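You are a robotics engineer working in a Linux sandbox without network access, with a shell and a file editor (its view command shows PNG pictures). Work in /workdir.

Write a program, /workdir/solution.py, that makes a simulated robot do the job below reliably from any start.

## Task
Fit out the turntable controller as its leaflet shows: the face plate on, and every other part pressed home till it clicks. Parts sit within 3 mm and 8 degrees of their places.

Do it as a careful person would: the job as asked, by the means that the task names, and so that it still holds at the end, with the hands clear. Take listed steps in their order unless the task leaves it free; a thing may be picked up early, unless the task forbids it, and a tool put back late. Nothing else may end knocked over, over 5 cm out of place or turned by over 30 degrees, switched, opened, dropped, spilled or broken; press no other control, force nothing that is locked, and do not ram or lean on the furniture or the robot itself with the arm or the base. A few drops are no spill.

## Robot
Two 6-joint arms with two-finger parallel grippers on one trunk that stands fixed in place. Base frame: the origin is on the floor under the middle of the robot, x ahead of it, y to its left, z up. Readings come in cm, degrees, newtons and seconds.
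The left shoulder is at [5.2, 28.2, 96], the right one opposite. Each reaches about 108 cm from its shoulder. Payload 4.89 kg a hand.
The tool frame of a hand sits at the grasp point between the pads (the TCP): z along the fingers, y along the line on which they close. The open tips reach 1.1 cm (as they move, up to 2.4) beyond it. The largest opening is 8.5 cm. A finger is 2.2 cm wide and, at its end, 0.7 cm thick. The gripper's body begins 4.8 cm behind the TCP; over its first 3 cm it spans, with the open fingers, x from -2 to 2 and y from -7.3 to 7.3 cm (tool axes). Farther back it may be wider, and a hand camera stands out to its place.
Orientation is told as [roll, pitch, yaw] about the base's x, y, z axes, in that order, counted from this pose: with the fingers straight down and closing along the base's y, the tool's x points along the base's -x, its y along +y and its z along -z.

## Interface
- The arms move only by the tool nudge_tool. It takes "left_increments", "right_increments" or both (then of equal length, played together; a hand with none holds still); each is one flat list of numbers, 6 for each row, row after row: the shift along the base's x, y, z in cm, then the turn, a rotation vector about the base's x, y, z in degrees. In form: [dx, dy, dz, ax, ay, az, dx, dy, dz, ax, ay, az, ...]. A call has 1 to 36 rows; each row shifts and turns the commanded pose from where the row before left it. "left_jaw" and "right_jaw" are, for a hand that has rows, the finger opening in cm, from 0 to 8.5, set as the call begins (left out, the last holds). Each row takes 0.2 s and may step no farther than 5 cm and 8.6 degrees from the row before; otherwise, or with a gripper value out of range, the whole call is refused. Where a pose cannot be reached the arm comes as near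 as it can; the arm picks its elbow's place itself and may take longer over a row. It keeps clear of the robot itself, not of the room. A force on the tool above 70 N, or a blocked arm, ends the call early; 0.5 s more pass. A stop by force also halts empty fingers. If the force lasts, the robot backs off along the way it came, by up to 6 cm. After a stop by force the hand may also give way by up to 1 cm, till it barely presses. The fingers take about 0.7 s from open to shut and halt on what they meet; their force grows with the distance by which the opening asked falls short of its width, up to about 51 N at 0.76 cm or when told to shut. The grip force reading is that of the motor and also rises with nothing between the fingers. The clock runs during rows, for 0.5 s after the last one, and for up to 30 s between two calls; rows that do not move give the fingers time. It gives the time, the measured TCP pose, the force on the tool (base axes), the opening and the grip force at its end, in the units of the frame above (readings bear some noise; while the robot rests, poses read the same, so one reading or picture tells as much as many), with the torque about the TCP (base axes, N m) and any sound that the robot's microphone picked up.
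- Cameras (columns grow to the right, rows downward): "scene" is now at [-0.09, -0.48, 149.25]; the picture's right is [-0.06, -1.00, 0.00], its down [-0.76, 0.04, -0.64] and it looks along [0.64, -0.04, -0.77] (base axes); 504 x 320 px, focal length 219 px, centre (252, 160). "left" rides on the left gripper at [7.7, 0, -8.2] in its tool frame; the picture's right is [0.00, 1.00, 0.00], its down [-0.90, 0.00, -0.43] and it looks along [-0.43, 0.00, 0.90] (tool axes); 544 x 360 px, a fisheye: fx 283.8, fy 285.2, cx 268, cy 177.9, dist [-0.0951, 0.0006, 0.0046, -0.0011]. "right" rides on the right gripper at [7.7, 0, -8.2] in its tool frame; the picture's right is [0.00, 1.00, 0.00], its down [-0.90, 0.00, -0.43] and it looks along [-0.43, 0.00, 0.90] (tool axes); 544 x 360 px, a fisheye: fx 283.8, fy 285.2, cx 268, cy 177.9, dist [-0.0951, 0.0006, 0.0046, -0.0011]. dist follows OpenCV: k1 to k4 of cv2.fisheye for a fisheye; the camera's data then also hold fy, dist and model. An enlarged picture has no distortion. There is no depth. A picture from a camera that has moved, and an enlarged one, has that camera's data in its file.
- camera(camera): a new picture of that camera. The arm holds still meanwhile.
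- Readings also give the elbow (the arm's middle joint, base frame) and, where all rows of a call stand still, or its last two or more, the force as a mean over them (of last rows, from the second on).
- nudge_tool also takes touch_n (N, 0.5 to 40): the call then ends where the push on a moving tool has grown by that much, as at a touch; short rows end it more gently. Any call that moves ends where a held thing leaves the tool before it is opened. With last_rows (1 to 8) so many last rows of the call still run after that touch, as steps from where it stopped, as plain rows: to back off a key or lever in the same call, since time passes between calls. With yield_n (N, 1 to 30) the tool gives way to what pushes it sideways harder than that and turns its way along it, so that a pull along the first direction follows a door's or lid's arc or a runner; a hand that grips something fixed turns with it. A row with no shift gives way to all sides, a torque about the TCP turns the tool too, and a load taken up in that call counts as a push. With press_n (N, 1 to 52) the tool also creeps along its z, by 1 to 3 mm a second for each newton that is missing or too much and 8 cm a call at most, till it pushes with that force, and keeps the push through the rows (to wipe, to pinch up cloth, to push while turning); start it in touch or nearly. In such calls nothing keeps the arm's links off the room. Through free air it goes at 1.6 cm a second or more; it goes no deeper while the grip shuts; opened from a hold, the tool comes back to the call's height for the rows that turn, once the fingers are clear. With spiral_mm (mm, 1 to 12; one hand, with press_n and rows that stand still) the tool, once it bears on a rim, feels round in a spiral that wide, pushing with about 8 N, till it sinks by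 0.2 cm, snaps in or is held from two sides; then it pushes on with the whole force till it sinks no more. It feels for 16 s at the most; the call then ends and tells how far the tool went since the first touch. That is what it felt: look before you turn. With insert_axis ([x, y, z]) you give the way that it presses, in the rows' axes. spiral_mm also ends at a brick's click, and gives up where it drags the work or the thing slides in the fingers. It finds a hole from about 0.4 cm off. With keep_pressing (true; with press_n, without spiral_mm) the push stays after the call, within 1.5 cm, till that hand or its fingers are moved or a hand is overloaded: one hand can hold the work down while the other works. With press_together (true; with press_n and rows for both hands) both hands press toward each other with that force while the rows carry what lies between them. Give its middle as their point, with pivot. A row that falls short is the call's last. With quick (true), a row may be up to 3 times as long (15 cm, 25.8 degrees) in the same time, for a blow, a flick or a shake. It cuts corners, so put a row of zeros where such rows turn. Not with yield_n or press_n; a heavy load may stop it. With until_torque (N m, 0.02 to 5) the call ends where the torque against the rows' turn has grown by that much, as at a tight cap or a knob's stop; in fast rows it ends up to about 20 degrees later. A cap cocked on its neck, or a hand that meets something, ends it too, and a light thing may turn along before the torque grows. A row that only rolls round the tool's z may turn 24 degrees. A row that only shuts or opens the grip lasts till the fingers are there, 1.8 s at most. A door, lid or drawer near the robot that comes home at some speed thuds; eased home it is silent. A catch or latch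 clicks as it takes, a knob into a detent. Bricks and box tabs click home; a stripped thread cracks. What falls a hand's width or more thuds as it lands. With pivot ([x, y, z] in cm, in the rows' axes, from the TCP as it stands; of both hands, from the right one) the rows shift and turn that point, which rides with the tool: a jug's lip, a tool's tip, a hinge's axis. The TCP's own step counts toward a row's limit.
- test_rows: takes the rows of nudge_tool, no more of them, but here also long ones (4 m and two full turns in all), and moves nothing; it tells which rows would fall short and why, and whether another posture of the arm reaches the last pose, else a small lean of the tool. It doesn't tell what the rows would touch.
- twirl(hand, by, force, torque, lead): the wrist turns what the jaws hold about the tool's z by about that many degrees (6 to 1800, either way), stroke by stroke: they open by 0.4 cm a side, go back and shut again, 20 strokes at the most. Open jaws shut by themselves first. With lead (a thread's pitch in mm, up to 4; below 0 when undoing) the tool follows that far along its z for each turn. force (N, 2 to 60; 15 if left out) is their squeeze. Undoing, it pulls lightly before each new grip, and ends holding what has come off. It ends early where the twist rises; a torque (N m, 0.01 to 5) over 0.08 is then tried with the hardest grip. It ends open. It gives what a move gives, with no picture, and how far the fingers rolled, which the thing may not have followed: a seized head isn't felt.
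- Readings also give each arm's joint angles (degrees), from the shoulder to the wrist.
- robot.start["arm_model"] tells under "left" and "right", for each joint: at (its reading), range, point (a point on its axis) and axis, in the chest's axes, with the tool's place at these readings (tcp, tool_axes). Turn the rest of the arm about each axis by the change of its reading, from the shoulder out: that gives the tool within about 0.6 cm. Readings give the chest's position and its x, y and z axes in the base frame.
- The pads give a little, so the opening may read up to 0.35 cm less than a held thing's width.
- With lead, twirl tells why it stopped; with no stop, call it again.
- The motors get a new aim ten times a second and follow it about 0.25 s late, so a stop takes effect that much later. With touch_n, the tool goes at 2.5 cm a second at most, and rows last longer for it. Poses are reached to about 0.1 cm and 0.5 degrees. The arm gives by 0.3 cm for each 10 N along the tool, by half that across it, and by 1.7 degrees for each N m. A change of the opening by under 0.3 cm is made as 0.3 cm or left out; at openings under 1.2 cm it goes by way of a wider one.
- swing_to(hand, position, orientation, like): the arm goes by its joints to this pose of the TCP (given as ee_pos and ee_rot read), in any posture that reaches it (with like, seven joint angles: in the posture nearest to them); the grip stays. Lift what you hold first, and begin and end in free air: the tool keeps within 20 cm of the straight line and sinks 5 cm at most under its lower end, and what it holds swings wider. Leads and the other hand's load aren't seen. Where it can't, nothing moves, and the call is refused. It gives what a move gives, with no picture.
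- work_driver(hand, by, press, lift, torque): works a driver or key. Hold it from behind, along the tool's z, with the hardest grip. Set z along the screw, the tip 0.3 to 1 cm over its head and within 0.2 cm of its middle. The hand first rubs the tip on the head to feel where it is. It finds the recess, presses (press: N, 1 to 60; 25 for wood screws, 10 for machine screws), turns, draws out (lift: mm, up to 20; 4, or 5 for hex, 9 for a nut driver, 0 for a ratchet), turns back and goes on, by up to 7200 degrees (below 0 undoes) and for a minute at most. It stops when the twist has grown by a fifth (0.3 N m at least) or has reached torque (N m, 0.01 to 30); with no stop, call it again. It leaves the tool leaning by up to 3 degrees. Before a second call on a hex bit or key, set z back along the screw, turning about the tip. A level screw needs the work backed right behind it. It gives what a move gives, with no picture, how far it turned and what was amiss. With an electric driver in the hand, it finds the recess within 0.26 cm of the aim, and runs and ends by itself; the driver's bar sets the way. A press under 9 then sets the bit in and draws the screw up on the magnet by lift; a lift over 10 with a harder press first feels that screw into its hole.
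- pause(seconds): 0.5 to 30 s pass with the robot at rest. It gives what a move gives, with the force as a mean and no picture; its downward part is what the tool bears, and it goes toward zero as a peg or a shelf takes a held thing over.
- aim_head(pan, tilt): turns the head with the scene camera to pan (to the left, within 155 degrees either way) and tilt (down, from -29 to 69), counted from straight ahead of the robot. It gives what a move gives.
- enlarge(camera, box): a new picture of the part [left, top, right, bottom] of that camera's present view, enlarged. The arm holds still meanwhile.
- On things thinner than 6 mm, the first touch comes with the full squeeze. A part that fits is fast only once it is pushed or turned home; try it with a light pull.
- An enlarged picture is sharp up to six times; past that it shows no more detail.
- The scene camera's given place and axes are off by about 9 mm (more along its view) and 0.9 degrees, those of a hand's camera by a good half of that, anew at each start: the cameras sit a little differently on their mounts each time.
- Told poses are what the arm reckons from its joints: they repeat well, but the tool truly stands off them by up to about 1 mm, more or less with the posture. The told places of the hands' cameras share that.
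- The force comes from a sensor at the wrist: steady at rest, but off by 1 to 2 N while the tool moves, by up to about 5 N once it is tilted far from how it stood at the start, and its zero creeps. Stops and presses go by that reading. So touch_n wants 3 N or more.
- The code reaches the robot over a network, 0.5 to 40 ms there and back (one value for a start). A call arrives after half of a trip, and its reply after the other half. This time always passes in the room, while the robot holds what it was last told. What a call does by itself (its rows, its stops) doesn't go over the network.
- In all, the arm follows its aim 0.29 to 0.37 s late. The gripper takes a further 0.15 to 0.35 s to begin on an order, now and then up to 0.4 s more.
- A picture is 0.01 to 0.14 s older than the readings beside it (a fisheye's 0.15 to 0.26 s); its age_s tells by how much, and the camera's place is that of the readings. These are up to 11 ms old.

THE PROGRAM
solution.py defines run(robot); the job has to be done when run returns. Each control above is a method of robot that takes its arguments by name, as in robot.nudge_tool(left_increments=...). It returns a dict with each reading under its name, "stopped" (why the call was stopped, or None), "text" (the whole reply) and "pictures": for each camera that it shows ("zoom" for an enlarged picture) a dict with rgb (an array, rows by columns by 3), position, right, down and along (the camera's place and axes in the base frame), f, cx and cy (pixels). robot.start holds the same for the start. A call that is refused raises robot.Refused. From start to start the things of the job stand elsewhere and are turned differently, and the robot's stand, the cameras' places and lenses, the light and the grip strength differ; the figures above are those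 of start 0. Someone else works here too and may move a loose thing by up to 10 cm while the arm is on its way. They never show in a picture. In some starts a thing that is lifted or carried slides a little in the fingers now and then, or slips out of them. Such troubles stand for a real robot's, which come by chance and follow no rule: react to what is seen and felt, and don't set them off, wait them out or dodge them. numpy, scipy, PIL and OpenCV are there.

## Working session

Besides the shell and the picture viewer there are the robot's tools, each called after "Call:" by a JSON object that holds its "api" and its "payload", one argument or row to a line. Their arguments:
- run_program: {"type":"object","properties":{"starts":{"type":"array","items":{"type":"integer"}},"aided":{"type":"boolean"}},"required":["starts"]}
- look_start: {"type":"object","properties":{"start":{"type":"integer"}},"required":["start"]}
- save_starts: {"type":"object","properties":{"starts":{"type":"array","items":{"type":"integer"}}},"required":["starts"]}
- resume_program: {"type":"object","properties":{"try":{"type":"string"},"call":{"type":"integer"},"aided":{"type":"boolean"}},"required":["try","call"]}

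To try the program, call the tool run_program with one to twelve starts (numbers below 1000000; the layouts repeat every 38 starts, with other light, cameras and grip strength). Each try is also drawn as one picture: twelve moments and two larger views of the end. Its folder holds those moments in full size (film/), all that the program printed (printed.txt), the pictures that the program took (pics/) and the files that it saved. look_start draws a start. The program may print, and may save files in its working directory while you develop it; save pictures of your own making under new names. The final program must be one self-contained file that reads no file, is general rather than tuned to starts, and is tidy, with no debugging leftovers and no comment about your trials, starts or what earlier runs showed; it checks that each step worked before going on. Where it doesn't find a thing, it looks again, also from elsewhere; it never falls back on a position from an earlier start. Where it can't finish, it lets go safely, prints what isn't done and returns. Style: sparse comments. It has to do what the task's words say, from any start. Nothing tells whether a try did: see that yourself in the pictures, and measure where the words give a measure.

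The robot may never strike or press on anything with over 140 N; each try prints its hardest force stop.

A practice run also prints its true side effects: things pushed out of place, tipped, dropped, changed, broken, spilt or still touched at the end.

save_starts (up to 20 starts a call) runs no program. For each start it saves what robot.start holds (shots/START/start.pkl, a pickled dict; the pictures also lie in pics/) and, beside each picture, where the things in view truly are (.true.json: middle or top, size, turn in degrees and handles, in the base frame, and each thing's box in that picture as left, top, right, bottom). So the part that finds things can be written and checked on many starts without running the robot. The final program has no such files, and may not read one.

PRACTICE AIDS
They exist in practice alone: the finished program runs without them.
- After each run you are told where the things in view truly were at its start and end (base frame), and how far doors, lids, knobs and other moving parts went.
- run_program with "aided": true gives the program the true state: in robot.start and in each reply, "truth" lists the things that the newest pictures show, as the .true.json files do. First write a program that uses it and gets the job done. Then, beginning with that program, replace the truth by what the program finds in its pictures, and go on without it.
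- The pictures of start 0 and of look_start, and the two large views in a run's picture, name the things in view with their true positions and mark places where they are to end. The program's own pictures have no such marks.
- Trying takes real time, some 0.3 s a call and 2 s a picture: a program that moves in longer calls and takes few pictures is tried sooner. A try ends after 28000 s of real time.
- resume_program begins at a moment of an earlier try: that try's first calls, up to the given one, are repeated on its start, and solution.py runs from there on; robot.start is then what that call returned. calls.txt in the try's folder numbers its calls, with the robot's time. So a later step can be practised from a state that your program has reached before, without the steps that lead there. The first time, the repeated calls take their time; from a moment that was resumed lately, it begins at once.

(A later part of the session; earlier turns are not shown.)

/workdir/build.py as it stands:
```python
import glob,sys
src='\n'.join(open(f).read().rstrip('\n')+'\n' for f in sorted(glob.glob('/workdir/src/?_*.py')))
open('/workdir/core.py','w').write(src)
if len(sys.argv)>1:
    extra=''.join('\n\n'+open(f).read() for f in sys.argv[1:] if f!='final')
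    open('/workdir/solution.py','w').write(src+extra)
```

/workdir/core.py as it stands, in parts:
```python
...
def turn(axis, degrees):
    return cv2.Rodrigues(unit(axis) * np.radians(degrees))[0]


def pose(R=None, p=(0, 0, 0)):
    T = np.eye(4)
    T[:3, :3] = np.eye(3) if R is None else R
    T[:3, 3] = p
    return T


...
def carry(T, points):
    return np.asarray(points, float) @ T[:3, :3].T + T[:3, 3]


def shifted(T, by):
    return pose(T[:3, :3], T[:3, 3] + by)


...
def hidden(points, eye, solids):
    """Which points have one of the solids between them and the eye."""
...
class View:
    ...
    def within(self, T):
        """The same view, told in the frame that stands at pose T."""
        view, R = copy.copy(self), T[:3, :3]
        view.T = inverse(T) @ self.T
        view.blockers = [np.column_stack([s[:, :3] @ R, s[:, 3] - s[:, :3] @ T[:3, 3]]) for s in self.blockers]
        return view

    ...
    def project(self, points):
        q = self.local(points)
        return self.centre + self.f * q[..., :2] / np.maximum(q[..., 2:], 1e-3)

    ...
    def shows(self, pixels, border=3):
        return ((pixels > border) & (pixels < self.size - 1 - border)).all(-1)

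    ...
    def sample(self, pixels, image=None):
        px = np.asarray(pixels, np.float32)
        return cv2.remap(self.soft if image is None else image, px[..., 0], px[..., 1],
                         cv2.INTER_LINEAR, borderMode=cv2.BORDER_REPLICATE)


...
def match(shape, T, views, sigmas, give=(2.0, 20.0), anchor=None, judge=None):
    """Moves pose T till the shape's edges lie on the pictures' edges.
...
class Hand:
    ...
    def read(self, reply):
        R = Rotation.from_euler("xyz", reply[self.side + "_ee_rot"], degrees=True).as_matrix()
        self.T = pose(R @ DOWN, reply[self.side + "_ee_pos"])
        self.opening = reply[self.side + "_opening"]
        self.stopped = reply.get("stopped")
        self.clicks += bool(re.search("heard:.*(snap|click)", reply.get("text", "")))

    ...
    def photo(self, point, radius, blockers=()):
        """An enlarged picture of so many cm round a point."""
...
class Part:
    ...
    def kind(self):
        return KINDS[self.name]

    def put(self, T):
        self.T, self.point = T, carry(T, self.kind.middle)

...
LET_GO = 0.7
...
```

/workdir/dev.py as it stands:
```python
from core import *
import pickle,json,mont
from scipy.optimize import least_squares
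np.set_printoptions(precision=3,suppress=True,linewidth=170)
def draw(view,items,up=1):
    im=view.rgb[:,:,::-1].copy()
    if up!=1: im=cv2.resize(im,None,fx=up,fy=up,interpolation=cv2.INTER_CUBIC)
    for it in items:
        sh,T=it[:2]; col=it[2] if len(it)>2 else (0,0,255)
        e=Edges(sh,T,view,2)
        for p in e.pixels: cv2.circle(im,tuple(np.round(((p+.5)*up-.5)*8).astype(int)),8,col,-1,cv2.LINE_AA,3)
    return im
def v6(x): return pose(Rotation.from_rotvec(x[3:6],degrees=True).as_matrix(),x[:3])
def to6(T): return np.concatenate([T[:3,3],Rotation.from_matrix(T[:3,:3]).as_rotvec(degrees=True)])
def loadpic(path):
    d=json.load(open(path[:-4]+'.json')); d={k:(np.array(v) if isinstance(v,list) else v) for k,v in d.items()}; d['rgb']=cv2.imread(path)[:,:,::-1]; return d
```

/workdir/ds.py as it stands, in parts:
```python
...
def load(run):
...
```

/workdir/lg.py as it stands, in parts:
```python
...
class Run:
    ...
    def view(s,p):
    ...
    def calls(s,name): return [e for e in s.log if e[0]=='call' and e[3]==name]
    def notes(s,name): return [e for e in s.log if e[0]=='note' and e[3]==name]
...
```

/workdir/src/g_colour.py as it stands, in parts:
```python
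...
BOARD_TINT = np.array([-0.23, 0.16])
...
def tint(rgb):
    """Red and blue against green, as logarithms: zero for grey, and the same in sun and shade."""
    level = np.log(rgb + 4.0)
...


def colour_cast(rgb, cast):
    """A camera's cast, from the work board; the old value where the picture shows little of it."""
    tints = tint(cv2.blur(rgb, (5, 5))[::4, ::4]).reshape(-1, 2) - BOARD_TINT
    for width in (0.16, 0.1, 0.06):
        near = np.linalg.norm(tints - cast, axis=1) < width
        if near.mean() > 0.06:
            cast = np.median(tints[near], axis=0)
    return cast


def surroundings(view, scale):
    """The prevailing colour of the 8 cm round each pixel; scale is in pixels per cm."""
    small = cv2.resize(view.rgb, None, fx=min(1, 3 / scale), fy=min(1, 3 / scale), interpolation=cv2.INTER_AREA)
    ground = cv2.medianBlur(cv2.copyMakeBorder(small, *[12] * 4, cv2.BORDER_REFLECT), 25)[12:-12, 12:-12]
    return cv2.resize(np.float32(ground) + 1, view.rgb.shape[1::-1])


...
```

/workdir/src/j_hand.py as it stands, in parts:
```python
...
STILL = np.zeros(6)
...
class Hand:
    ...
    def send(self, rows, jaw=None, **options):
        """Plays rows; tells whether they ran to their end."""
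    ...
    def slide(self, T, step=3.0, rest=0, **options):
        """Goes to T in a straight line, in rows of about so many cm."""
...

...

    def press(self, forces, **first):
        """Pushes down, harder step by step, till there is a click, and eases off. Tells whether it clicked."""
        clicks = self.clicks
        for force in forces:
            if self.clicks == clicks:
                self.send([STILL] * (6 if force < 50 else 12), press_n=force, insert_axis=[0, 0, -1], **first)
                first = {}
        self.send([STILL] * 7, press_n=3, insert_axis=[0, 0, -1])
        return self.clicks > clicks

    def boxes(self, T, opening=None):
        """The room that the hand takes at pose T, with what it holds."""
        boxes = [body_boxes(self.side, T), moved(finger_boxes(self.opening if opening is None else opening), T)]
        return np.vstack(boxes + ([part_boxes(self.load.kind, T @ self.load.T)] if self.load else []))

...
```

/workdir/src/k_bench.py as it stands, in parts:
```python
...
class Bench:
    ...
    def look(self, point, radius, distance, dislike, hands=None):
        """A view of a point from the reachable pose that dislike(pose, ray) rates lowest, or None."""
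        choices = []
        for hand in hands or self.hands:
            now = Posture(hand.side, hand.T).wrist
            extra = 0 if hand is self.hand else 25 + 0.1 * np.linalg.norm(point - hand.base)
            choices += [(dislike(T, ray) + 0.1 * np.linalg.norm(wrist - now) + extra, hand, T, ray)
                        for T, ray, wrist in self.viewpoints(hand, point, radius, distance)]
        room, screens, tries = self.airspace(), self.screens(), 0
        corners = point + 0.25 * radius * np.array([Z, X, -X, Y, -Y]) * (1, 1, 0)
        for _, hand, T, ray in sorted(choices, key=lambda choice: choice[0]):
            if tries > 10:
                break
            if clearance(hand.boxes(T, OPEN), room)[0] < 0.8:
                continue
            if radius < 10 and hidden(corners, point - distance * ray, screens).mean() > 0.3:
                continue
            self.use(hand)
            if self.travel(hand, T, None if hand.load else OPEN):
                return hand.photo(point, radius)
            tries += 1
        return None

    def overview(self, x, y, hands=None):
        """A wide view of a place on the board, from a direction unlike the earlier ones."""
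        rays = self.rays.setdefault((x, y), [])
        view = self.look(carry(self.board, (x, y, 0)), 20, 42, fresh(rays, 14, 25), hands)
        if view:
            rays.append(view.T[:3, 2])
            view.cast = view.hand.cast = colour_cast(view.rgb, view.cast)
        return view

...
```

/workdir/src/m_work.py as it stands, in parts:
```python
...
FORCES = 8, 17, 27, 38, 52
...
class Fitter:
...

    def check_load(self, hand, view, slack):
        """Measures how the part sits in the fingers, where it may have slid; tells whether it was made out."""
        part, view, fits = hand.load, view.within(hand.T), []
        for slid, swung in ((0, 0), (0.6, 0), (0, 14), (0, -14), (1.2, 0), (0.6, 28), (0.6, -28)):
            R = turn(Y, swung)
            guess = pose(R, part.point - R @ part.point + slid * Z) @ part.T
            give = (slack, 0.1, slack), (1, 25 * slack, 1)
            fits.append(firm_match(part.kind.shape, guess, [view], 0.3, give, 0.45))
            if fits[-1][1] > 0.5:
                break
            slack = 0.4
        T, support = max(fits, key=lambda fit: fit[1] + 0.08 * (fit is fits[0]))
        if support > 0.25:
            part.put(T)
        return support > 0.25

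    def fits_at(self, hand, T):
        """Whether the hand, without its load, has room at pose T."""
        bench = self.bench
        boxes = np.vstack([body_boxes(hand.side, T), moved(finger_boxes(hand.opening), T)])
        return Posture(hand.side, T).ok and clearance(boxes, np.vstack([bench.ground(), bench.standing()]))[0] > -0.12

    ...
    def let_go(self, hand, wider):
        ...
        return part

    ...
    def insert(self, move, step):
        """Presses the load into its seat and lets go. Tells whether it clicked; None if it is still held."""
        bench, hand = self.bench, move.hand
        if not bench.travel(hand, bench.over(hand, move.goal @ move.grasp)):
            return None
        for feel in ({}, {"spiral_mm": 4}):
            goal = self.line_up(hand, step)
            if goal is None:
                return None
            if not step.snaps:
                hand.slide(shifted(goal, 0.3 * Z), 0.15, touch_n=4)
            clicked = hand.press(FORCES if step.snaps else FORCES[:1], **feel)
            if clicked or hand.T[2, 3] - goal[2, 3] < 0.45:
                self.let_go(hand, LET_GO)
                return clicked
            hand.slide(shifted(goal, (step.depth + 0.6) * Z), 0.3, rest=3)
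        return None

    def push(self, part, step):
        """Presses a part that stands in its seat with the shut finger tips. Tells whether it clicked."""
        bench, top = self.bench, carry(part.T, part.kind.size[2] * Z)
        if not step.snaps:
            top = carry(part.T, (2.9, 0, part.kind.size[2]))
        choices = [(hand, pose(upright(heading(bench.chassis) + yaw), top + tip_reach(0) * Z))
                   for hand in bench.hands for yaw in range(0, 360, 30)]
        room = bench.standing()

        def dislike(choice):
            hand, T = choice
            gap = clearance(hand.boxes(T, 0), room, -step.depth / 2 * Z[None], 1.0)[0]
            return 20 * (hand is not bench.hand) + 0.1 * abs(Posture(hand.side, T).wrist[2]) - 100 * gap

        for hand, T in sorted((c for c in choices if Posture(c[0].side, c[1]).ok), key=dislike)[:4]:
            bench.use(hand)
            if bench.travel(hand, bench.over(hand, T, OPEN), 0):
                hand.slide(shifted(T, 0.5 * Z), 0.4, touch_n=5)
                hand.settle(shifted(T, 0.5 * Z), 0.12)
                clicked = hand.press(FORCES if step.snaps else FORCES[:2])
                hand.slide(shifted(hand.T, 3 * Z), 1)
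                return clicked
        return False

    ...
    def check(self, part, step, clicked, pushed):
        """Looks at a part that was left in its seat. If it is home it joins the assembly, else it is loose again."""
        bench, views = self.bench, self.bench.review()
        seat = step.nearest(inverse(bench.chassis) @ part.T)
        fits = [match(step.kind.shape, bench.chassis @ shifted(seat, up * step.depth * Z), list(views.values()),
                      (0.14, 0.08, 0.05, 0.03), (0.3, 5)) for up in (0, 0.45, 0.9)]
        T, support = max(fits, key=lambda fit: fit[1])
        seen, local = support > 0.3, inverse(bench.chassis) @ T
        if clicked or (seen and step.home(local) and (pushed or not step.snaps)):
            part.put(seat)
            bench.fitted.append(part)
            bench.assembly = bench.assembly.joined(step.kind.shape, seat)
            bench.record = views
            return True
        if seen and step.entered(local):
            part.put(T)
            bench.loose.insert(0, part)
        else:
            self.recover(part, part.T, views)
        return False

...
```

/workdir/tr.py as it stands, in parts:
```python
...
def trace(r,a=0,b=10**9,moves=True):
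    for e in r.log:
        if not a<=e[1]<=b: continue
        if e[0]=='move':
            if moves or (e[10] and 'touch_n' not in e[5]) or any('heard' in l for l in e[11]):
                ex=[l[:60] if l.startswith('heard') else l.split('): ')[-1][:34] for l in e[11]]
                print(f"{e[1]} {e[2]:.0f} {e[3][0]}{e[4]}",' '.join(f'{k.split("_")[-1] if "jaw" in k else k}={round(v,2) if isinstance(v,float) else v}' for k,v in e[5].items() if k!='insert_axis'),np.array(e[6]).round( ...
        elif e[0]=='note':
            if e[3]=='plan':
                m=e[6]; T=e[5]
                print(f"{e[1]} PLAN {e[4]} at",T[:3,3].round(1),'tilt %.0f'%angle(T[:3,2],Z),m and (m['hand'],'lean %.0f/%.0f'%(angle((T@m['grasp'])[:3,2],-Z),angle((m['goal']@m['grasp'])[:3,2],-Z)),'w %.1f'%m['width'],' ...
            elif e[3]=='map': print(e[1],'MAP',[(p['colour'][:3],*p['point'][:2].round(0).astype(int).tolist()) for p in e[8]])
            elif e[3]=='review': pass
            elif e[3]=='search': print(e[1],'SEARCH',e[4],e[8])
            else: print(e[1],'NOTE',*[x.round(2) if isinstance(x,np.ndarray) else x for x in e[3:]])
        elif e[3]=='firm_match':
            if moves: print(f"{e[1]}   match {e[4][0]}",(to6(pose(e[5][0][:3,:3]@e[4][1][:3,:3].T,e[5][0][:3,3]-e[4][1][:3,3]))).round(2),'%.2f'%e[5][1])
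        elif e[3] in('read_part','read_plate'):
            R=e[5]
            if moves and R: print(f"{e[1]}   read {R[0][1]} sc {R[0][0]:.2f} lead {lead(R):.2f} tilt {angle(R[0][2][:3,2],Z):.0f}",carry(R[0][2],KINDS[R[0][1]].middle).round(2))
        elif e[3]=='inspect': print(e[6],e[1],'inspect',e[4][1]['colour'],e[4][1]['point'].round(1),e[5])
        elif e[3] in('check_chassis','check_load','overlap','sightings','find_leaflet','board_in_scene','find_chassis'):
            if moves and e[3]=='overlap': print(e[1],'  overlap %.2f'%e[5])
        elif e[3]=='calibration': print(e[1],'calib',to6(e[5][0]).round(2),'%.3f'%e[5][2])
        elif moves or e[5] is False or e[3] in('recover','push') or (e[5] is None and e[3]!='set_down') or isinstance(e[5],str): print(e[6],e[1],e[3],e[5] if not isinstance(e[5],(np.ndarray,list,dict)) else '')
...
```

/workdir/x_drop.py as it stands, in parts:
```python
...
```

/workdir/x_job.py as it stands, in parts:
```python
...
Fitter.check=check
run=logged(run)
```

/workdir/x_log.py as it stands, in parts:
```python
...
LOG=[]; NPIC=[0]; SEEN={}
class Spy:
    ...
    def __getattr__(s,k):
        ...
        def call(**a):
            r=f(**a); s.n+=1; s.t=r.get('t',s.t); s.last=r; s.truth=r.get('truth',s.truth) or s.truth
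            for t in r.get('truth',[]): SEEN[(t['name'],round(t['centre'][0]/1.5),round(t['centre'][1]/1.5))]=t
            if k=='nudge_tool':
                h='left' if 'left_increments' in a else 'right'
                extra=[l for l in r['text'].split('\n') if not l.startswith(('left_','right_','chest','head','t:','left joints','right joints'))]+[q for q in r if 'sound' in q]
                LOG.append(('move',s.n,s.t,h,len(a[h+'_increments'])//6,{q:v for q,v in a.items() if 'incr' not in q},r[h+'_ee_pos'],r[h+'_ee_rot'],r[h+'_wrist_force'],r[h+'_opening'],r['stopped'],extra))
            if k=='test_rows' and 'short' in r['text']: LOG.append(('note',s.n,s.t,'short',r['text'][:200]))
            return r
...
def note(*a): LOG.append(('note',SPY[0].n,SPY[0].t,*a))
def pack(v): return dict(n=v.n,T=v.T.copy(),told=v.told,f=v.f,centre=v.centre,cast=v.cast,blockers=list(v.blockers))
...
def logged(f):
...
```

```bash
cd /workdir && python3 - <<'E'
p='src/g_colour.py'; s=open(p).read()
old=s[s.index('def colour_cast'):s.index('def surroundings')]
new='''def colour_cast(view, board):
    """A camera's cast, from the commonest tint on the work board; the old value where little of that shows."""
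    points = carry(board, [(x, y, 0) for x in range(-29, 30) for y in range(-13, 14)])
    pixels = view.project(points)
    seen = view.shows(pixels) & ~hidden(points, view.eye, view.blockers)
    tints = tint(view.sample(pixels[None])[0]) - BOARD_TINT
    tints = tints[seen & (np.linalg.norm(tints, axis=1) < 0.27)]
    alike = np.linalg.norm(tints[:, None] - tints, axis=2) < 0.06
    if alike.sum(1).max(initial=0) < 80:
        return view.cast
    return np.median(tints[alike[alike.sum(1).argmax()]], axis=0)


'''
s=s.replace(old,new); open(p,'w').write(s)
p='src/k_bench.py'; s=open(p).read()
s=s.replace('''                return hand.photo(point, radius)
            tries += 1''','''                view = hand.photo(point, radius)
                if radius > 10:
                    view.cast = hand.cast = colour_cast(view, self.board)
                return view
            tries += 1''')
s=s.replace('''            view.cast = view.hand.cast = colour_cast(view.rgb, view.cast)
''','')
open(p,'w').write(s)
E
python3 build.py && ls runs && cat > v2.py <<'E'
from lg import *
for d in sorted(glob.glob('runs/014_*')):
    r=Run(d)
    if not r.notes('map'): continue
    B=r.notes('map')[0][4]; print(d)
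    for name,i in (('calibration',1),('sightings',0)):
        for e in r.calls(name)[:2]:
            print(' ',name,e[4][i][-1]['cast'].round(2),*[ (lambda v:(setattr(v,'cast',np.full(2,9.)),colour_cast(v,B).round(2))[1])(r.view(p)) for p in e[4][i]])
E
python3 v2.py
```

```text
002_start1
004_start0
005_start0
006_start0
007_start1
008_start16
009_start1
009_start13
009_start32
009_start5
010_start20
010_start27
010_start34
010_start9
011_start34
012_start0
012_start16
012_start2
013_start16
014_start0
014_start16
014_start2
014_start3
014_start4
014_start8
runs/014_start0
  calibration [-0.05  0.04] [-0.05  0.04] [-0.06  0.04] [-0.05  0.04] [-0.06  0.05]
  sightings [-0.05  0.04] [-0.05  0.04] [-0.05  0.04] [-0.05  0.04] [-0.05  0.04] [-0.05  0.03] [-0.05  0.04]
runs/014_start16
  calibration [-0.02 -0.02] [-0.02 -0.03] [-0.01 -0.03] [-0.01 -0.02] [-0.02 -0.03]
  sightings [-0.02 -0.02] [-0.01 -0.03] [-0.02 -0.02] [-0.02 -0.02] [-0.02 -0.02] [-0.02 -0.02] [-0.02 -0.02]
  sightings [-0.02 -0.02] [-0.01 -0.03] [-0.01 -0.03] [-0.02 -0.02] [-0.02 -0.02] [-0.02 -0.02] [-0.02 -0.02]
runs/014_start2
  calibration [ 0.03 -0.05] [ 0.03 -0.05] [ 0.02 -0.05] [ 0.03 -0.05] [ 0.02 -0.05]
  calibration [0. 0.] [ 0.01 -0.05] [ 0.01 -0.05] [ 0.01 -0.05] [ 0.01 -0.05]
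  sightings [ 0.03 -0.05] [ 0.03 -0.05] [ 0.04 -0.05] [ 0.03 -0.05] [ 0.03 -0.05] [ 0.03 -0.05] [ 0.03 -0.05]
  sightings [ 0.   -0.05] [ 0.02 -0.05] [ 0.01 -0.06] [ 0.02 -0.05] [ 0.01 -0.05] [ 0.01 -0.05] [ 0.   -0.05]
runs/014_start3
  calibration [-0.01 -0.06] [-0.02 -0.06] [-0.02 -0.06] [-0.01 -0.06] [-0.02 -0.06]
  calibration [0. 0.] [-0.02 -0.05] [-0.02 -0.05] [-0.01 -0.05] [-0.02 -0.05]
  sightings [-0.02 -0.06] [-0.01 -0.06] [-0.01 -0.06] [-0.01 -0.06] [-0.01 -0.06] [-0.01 -0.06] [-0.02 -0.06]
  sightings [-0.03 -0.05] [-0.02 -0.05] [-0.02 -0.05] [-0.02 -0.05] [-0.02 -0.05] [-0.02 -0.05] [-0.03 -0.05]
runs/014_start8
  calibration [ 0.04 -0.05] [ 0.03 -0.04] [ 0.03 -0.05] [ 0.03 -0.04] [ 0.04 -0.05]
  calibration [0. 0.] [-0.   -0.02] [-0.   -0.02] [-0.01 -0.02] [ 0.   -0.02]
  sightings [ 0.02 -0.04] [ 0.04 -0.05] [ 0.04 -0.05] [ 0.02 -0.04] [ 0.04 -0.04] [ 0.03 -0.04] [ 0.02 -0.04]
```

```bash
cd /workdir && cat > v3.py <<'E'
from lg import *
import collections
D=collections.defaultdict(list)
for d in sorted(glob.glob(sys.argv[1])):
    try: r=Run(d)
    except Exception as e: continue
    goal=None
    for e in r.log:
        if e[0]=='call' and e[3]=='line_up' and isinstance(e[5],np.ndarray): goal=e[5]; name=e[4][2]; cur=[]; D[name].append((d[-7:],cur))
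        if e[0]=='move' and 'press_n' in e[5] and goal is not None:
            off=np.array(e[6])-goal[:3,3]
            cur.append(f"{e[5]['press_n']}{'s' if 'spiral_mm' in e[5] else ''}:{off[2]:.2f}"+('*' if any('snap' in l for l in e[11]) else ''))
            if e[5]['press_n']==3: cur.append('xy%.2f'%np.hypot(*off[:2])); goal=None
for k,v in D.items():
    print(k)
    for d,c in v: print('   ',d,*c)
E
python3 v3.py 'runs/014_*'
```

```text
relay
    _start0 8:0.48 17:0.42 27:0.28 38:-0.11* 3:-0.10 xy0.06
    start16 8:0.45 17:0.32 27:-0.09* 3:-0.09 xy0.04
    _start2 8:0.48 17:0.37 27:0.23 38:-0.17* 3:-0.17 xy0.14
    _start3 8:0.40 17:0.26 27:-0.16* 3:-0.15 xy0.11
    _start8 8:0.54 17:0.42 27:0.20 38:-0.10* 3:-0.10 xy0.07
capacitor
    _start0 8:0.60 17:0.34 27:0.04* 3:0.09 xy0.06
    start16 8:0.81 17:0.79 27:0.76 38:-0.14* 3:-0.13 xy0.02
    _start2 8:0.74 17:0.43 27:0.05* 3:0.05 xy0.04
    _start3 8:0.75 17:0.74 27:0.08* 3:0.08 xy0.05
    _start8 8:0.60 17:0.37 27:0.05* 3:0.06 xy0.10
fuse carrier
    _start0 8:0.30 17:0.23 27:0.02 38:-0.29* 3:-0.25 xy0.14
    _start0 8:0.19 17:0.04 27:-0.10 38:-0.40* 3:-0.35 xy0.18
    start16 8:-0.12 17:-0.12 27:-0.12 38:-0.14 52:-1.05 3:-0.97 xy0.21
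    start16 8:-0.03 17:-0.03 27:-0.04 38:-0.04 52:-0.30 3:-0.28 xy0.16
    _start2 8:0.44 17:0.36 27:0.16 38:-0.19* 3:-0.19 xy0.06
    _start2 8:0.38 17:0.25 27:-0.19* 3:-0.18 xy0.09
    _start3 8:0.43 17:0.23 27:-0.17* 3:-0.17 xy0.08
    _start3 8:0.44 17:0.28 27:-0.11* 3:-0.11 xy0.06
    _start8 8:0.46 17:0.24 27:-0.07* 3:-0.07 xy0.05
    _start8 8:0.44 17:0.23 27:-0.12* 3:-0.12 xy0.08
short plug
    _start0 8:0.36 17:-0.14* 3:-0.14 xy0.09
    start16 8:0.50 17:0.33 27:-0.07* 3:-0.07 xy0.05
    _start2 8:0.46 17:0.25 27:-0.08* 3:-0.07 xy0.04
    _start3 8:0.48 17:0.32 27:-0.05* 3:-0.05 xy0.08
    _start8 8:0.47 17:0.41 27:0.18 38:-0.15* 3:-0.15 xy0.09
long plug
    _start0 8:0.63 17:0.43 27:0.05* 3:0.05 xy0.05
    start16 8:0.69 17:0.41 27:0.11* 3:0.11 xy0.07
    _start2 8:0.61 17:0.45 27:0.04* 3:0.04 xy0.01
    _start3 8:0.65 17:0.09* 3:0.09 xy0.06
    _start8 8:0.61 17:0.52 27:0.35 38:-0.03* 3:-0.03 xy0.03
timer
    _start0 8:0.50 17:0.30 27:-0.03* 3:-0.02 xy0.07
    start16 8:0.54 17:0.47 27:-0.03* 3:-0.03 xy0.06
    _start2 8:0.52 17:0.36 27:-0.06* 3:-0.05 xy0.06
    _start3 8:0.59 17:0.36 27:0.00* 3:0.01 xy0.08
    _start8 8:0.61 17:0.39 27:-0.02* 3:-0.00 xy0.04
face plate
    _start0 8:0.08 3:0.08 xy0.05
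    start16 8:0.00 3:0.00 xy0.09
    _start2 8:0.02 3:0.01 xy0.10
    _start3 8:-0.03 3:-0.00 xy0.04
    _start8 8:0.05 3:0.08 xy0.04
knob
    _start0 8:0.27 17:0.17* 3:0.17 xy0.09
    _start0 8:0.21 17:0.18 27:0.07* 3:0.08 xy0.03
    start16 8:0.12 17:0.07 27:-0.01* 3:-0.01 xy0.05
    start16 8:0.21 17:0.15 27:0.06* 3:0.06 xy0.09
    _start2 8:0.12 17:0.00* 3:-0.01 xy0.08
    _start2 8:0.30 17:0.02* 3:0.02 xy0.11
    _start3 8:0.19 17:0.18 27:0.06* 3:0.06 xy0.08
    _start3 8:0.18 17:0.15 27:0.06* 3:0.07 xy0.04
    _start8 8:0.51 17:-0.01 27:-0.11* 3:-0.10 xy0.06
    _start8 8:0.45 17:-0.07 27:-0.16* 3:-0.08 xy0.12
lens
    _start0 8:0.04 17:-0.07* 3:-0.10 xy0.04
    start16 8:0.68 17:0.68 27:0.06 38:-0.49* 3:-0.49 xy0.13
    _start2 8:-0.05 17:-0.07 27:-0.17* 3:-0.17 xy0.09
    _start3 8:0.11 17:0.02 27:-0.11* 3:-0.13 xy0.16
    _start8 8:0.55 17:-0.25 27:-0.38* 3:-0.25 xy0.11
```

```bash
cd /workdir && python3 - <<'E'
from tr import *
r=Run('runs/014_start0')
for e in r.calls('line_up'): print(e[6],e[1],e[4][2], e[5] is not None and to6(e[5]).round(2))
n=r.calls('line_up')[0][6]
trace(r,n-2,n+16)
E
```

```text
86 91 relay [  63.11   -1.28   82.38 -156.29   87.98   -1.2 ]
147 151 capacitor [  67.24    1.25   81.26 -141.66 -110.68   -0.26]
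208 212 fuse carrier [  71.34    3.81   81.6    48.62 -171.73    1.47]
269 273 fuse carrier [  75.24    6.09   81.57   48.64 -172.42   -0.09]
335 340 short plug [ 65.21  -4.86  81.57 -49.34 171.8   -0.12]
388 392 long plug [  69.77   -2.09   81.3    49.73 -172.51    0.16]
447 451 timer [  76.01    1.67   81.35   48.09 -171.85    0.92]
486 491 face plate [ 74.25  -5.24  80.72 -47.91 173.33   0.06]
525 529 knob [  69.02   -8.43   82.48  -21.02 -177.33   -0.67]
572 576 knob [  73.96   -5.48   82.5   -87.35 -155.33   -2.39]
611 615 lens [  79.6    -2.     82.61 -156.42   88.49    0.78]
84 116 r1  [61.37 10.55 81.73] [  0.   1. 129.] F [ 0.  0. -1.] w 2.8
86 120 r14  [63.15 -1.19 84.39] [  0.   0. 121.] F [0. 0. 0.] w 2.8
87   match relay [-0.05  0.03  0.05  0.56 -0.18  0.14] 0.73
87   match assembly [ 0.01 -0.01 -0.    0.08  0.02  0.03] 0.79
87 87 fits_at True
88 121 r1  [63.16 -1.19 84.38] [  0.   0. 122.] F [-0.  1.  0.] w 2.8
89 122 r5 touch_n=5 [63.2  -1.29 83.74] [  0.   0. 122.] F [0. 0. 0.] w 2.8
90   match relay [ 0.   -0.01  0.   -1.29 -0.02 -0.17] 0.73
90   match assembly [ 0.02  0.01  0.01  0.09 -0.15 -0.05] 0.76
90 90 fits_at True
91 124 r2  [63.14 -1.21 83.7 ] [ -1.   0. 121.] F [-0.  0.  0.] w 2.8
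86 91 line_up 
92 125 r6 press_n=8 [63.11 -1.27 82.86] [ -1.   0. 121.] F [-2. -1.  6.] w 2.8
93 127 r6 press_n=17 [63.12 -1.27 82.8 ] [ -1.   0. 121.] F [-4. -2. 17.] w 2.8
94 129 r6 press_n=27 [63.12 -1.27 82.66] [ -1.   0. 121.] F [-6. -4. 25.] w 2.8
95 131 r6 press_n=38 [63.15 -1.23 82.27] [ -1.   0. 121.] F [-8. -4. 38.] w 2.8 heard: snap
96 133 r7 press_n=3 [63.16 -1.24 82.28] [ -1.   0. 121.] F [0. 0. 3.] w 2.8
97 135 r5 jaw=3.5 [63.14 -1.23 82.13] [ -1.   0. 121.] F [ 0.  1. -0.] w 3.56
98 136 r4  [63.13 -1.26 84.57] [ -1.   0. 121.] F [0. 0. 0.] w 3.56
83 98 insert True
99 137 r1  [63.11 -1.27 86.62] [ -1.   0. 121.] F [ 0.  0. -1.] w 3.56
101 140 r8 jaw=8.5 [65.96  2.07 94.95] [  0.  22. 150.] F [-2.  1.  0.] w 8.52
```

```bash
cd /workdir && cat > solution.py <<'E'
import numpy as np
def run(robot):
    def go(rows,**o):
        r=robot.nudge_tool(right_increments=np.ravel(rows).tolist(),**o)
        extra=[l for l in r['text'].split('\n') if not l.startswith(('left_','right_','chest','head','t:','left joints','right joints'))]
        print(round(r['t'],1),{k:v for k,v in o.items() if k!='insert_axis'},r['right_ee_pos'],r['right_wrist_force'],r['stopped'],extra); return r
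    S=[0]*6; A=dict(insert_axis=[0,0,-1])
    go([[.25,.25,0,0,0,0],S,S])
    go([S]*6,press_n=8,**A); go([S]*6,press_n=17,**A)
    go([S]*6,press_n=17,spiral_mm=4,**A)
    go([S]*6,press_n=27,**A); go([S]*6,press_n=38,**A)
    go([S]*7,press_n=3,**A)
    go([S]*5,right_jaw=3.5); go([[0,0,1,0,0,0]]*4)
E
```

```text
(no output)
```

Call:
{"api": "resume_program", "payload": {
  "try": "014_start0",
  "call": 91,
  "aided": true
}}

```text
start 0: the program ran to its end; ended at 152 s after 9 calls; force stops 0; side effects: none; picture: runs/017_start0/film.png
truly, at the start (base frame, cm): controller chassis middle [71.8, -1.3, 78.0], turned 31.0 degrees; face plate middle [47.0, 1.8, 75.6], turned -45.0 degrees; orange relay middle [60.6, 16.9, 76.0], turned -80.0 degrees; fuse carrier middle [82.5, -22.9, 75.5], turned 15.0 degrees; fuse carrier middle [68.8, -25.3, 75.5], turned -143.0 degrees; short terminal plug middle [58.1, -10.5, 75.5], turned -25.0 degrees; long terminal plug middle [48.0, 15.0, 75.5], turned -125.0 degrees; timer module middle [78.9, -12.7, 75.6], turned -172.0 degrees; round capacitor middle [48.9, 8.6, 76.1], turned -30.0 degrees; fluted knob middle [74.2, -30.0, 75.7], turned -115.0 degrees; fluted knob middle [67.5, -20.1, 75.7], turned -134.0 degrees; red lamp lens middle [89.9, -8.2, 75.7], turned -78.0 degrees; purple cloth middle [66.5, 32.8, 75.6], its own corners [[59.0, 42.5, 74.1], [71.1, 37.0, 74.1], [66.6, 22.7, 74.1], [63.5, 23.4, 74.1]], 26% lying open; blue work board middle [67.2, -5.0, 74.4], turned -45.0 degrees; controller leaflet middle [99.9, 7.0, 87.3], turned -39.0 degrees
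truly, at the end (base frame, cm): controller chassis middle [71.9, -1.2, 78.0], turned 31.0 degrees; face plate middle [47.0, 1.8, 75.6], turned -45.0 degrees; orange relay middle [63.2, -1.1, 79.8], turned 33.0 degrees; fuse carrier middle [82.5, -22.9, 75.5], turned 15.0 degrees; fuse carrier middle [68.8, -25.3, 75.5], turned -143.0 degrees; short terminal plug middle [58.1, -10.5, 75.5], turned -25.0 degrees; long terminal plug middle [48.0, 15.0, 75.5], turned -125.0 degrees; timer module middle [78.9, -12.7, 75.6], turned -172.0 degrees; round capacitor middle [48.8, 8.6, 76.2], turned -168.0 degrees; fluted knob middle [74.2, -30.0, 75.7], turned -115.0 degrees; fluted knob middle [67.5, -20.1, 75.7], turned -134.0 degrees; red lamp lens middle [89.9, -8.2, 75.7], turned -78.0 degrees; blue work board middle [67.2, -4.9, 74.4], turned -45.0 degrees; purple cloth middle [66.5, 32.8, 75.6], its own corners [[59.0, 42.5, 74.1], [71.1, 37.0, 74.1], [66.6, 22.7, 74.1], [63.5, 23.4, 74.1]], 26% lying open; controller leaflet middle [99.9, 7.0, 87.3], turned -39.0 degrees
124.7 {} [63.42, -0.99, 83.69] [-0.4, 0.4, -0.1] None []
126.6 {'press_n': 8} [63.41, -1.01, 83.07] [-1.6, -0.4, 6.6] None []
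128.4 {'press_n': 17} [63.38, -0.99, 83.06] [-4.5, -1.6, 17.0] None []
142.7 {'press_n': 17, 'spiral_mm': 4} [63.12, -1.22, 82.81] [-0.6, -2.2, 1.0] stopped in row 6 (right hand): it sank and bears again, or is held from two sides; the commanded pose is now the measured one ['the right tool went since the first touch: [-0.27, -0.25, -0.24]', 'stopped in row 6 (right hand): it sank and bears again, or is held from two sides; the commanded pose is now the measured one']
144.6 {'press_n': 27} [63.13, -1.19, 82.65] [-6.5, -6.1, 26.4] None []
146.4 {'press_n': 38} [63.16, -1.15, 82.25] [-7.7, -7.5, 37.4] None ['heard: snap']
148.5 {'press_n': 3} [63.16, -1.16, 82.25] [-0.6, -3.0, 4.2] None []
150.9 {'right_jaw': 3.5} [63.16, -1.16, 82.25] [0.9, 0.1, 0.5] None []
152.4 {} [63.17, -1.11, 86.15] [0.0, 0.3, -0.2] None []
```

```bash
cd /workdir && python3 - <<'E'
def sub(p,a,b):
    s=open(p).read(); assert s.count(a)==1,(p,a,s.count(a)); open(p,'w').write(s.replace(a,b))
def between(p,a,b,new):
    s=open(p).read(); i=s.index(a); j=s.index(b,i); open(p,'w').write(s[:i]+new+s[j:])
between('src/j_hand.py','    def press(','    def boxes(','''    def bear(self, force, **options):
        """Pushes down with this force; gives how far the hand sank."""
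        height = self.T[2, 3]
        self.send([STILL] * (6 if 3 < force < 50 else 9), press_n=force, insert_axis=[0, 0, -1], **options)
        return height - self.T[2, 3]

    def press(self, forces, rim=np.inf):
        """Pushes down, harder step by step, till there is a click, and eases off.

        A load that bears hard above the height rim feels round for its hole.
        Tells whether it clicked; None if it found no hole.
        """
        clicks, lost = self.clicks, False
        for n, force in enumerate(forces):
            if self.bear(force) < 0.04 and n == 1 and self.T[2, 3] > rim and self.clicks == clicks:
                lost = self.bear(force, spiral_mm=4) < 0.12 and "sank" not in str(self.stopped)
            if lost or self.clicks > clicks:
                break
        self.bear(3)
        return self.clicks > clicks or (None if lost else False)

''')
between('src/m_work.py','    def check_load(','    def fits_at(','''    def check_load(self, hand, view, slack):
        """Measures how the part sits in the fingers, where it may have slid; tells whether it was made out."""
        part, view = hand.load, view.within(hand.T)

        def fit(slid, swung, slack):
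            R = turn(Y, swung)
            guess = pose(R, part.point - R @ part.point + slid) @ part.T
            give = (slack, 0.05, slack), (1, 30 * slack, 1)
            return match(part.kind.shape, guess, [view], (0.14, 0.09, 0.05, 0.03), give)

        T, support = fit(0 * Z, 0, slack)
        if support < 0.4:
            slides = 0 * Z, 0.4 * Z, 0.8 * Z, 1.3 * Z, -0.4 * Z, 0.4 * X, -0.4 * X
            others = [fit(slid, swung, 0.3) for slid in slides for swung in (0, 13, -13, 26, -26)]
            T, support = max([(T, support)] + [f for f in others if f[1] > support + 0.15], key=lambda f: f[1])
        if support > 0.25:
            part.put(T)
        return support > 0.25

''')
between('src/m_work.py','        for feel in ({}','    def push(','''        for _ in range(2):
            goal = self.line_up(hand, step)
            if goal is None:
                return None
            if not step.snaps:
                hand.slide(shifted(goal, 0.3 * Z), 0.15, touch_n=4)
            rim = goal[2, 3] + 0.3 if step.kind.round else -np.inf
            clicked = hand.press(FORCES if step.snaps else FORCES[:1], rim)
            if clicked or (clicked is not None and hand.T[2, 3] - goal[2, 3] < 0.45):
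                self.let_go(hand, LET_GO)
                return clicked
            hand.slide(shifted(hand.T, (step.depth + 0.3) * Z), 0.3)
            hand.slide(shifted(goal, (step.depth + 0.7) * Z), 0.3, rest=3, touch_n=5)
        return None

''')
sub('src/m_work.py','seen, local = support > 0.3, inverse','seen, local = support > 0.58, inverse')
sub('x_log.py',"            if k=='test_rows'","            if k=='enlarge': LOG.append(('note',s.n,s.t,'truth',[t for t in r.get('truth',[]) if 'cloth' not in t['name']]))\n            if k=='test_rows'")
sub('tr.py',"elif e[3]=='review': pass","elif e[3] in('review','truth','load'): pass")
s=open('x_job.py').read()
s=s.replace("run=logged(run)","""_cl=Fitter.check_load
def check_load(f,hand,view,slack):
    T0=hand.load.T.copy(); got=[]; _m=globals()['match']
    def m(*a,**k): r=_m(*a,**k); got.append(r[1]); return r
    globals()['match']=m
    try: r=_cl(f,hand,view,slack)
    finally: globals()['match']=_m
    note('load',hand.load.name,T0,hand.load.T.copy(),hand.T.copy(),got[0],max(got),pack(view),slack); return r
Fitter.check_load=check_load
run=logged(run)""")
open('x_job.py','w').write(s)
E
cat > x_off.py <<'E'
# test harness: a wrong aim of up to 0.4 cm at the first insertion of each step
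_lu=Fitter.line_up; _rng2=np.random.default_rng()
def line_up(f,hand,step):
    g=_lu(f,hand,step)
    if g is not None and not getattr(step,'off',0):
        step.off=1; d=_rng2.uniform(.15,.45)*(turn(Z,_rng2.uniform(0,360))@X); note('OFF',step.name,d)
        hand.slide(shifted(hand.T,d),rest=2); g=shifted(g,d)
    return g
Fitter.line_up=line_up
E
cat > x_mix.py <<'E'
# chooses a harness by the start's readings
_run=run
def run(robot):
    if ALT(robot): Fitter.insert=_ins
    else: Fitter.line_up=_lu
    _run(robot)
E
python3 - <<'E'
import pickle
for n in (4,16,1,5,6,7,9,11,12,13,32,34):
    print(n,pickle.load(open(f'/workdir/shots/{n}/start.pkl','rb'))['left_ee_pos'])
E
```

```text
4 [59.95, 24.44, 105.48]
16 [54.9, 11.27, 102.37]
1 [63.7, 29.24, 108.62]
5 [58.78, 18.19, 108.34]
6 [59.85, 25.94, 103.42]
7 [67.21, 15.86, 101.88]
9 [56.78, 22.03, 102.51]
11 [59.56, 10.77, 104.06]
12 [67.84, 23.89, 104.64]
13 [60.16, 15.22, 110.15]
32 [47.05, -5.92, 110.67]
34 [46.58, -8.89, 101.92]
```

```bash
cd /workdir && cat > mix.py <<'E'
import sys,pickle,subprocess
# usage: mix.py drop=0,2 off=4,16  -> builds solution.py with harnesses chosen by start
m={k:[pickle.load(open(f'/workdir/shots/{n}/start.pkl','rb'))['left_ee_pos'][:2] for n in v.split(',')] for k,v in (a.split('=') for a in sys.argv[1:])}
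open('x_mix.py','w').write(f'''_run=run; _M={m!r}
def run(robot):
    has=lambda k:any(np.allclose(p,robot.start['left_ee_pos'][:2],atol=.15) for p in _M.get(k,[]))
    if not has('drop'): Fitter.insert=_ins
    if not has('off'): Fitter.line_up=_lu
    print('harness',[k for k in _M if has(k)])
    _run(robot)
''')
subprocess.run('python3 build.py x_log.py x_job.py x_drop.py x_off.py x_mix.py',shell=True)
E
python3 mix.py drop=0,2,3,8 off=4,16,32,34 && python3 -c "import solution"
```

```text
(no output)
```

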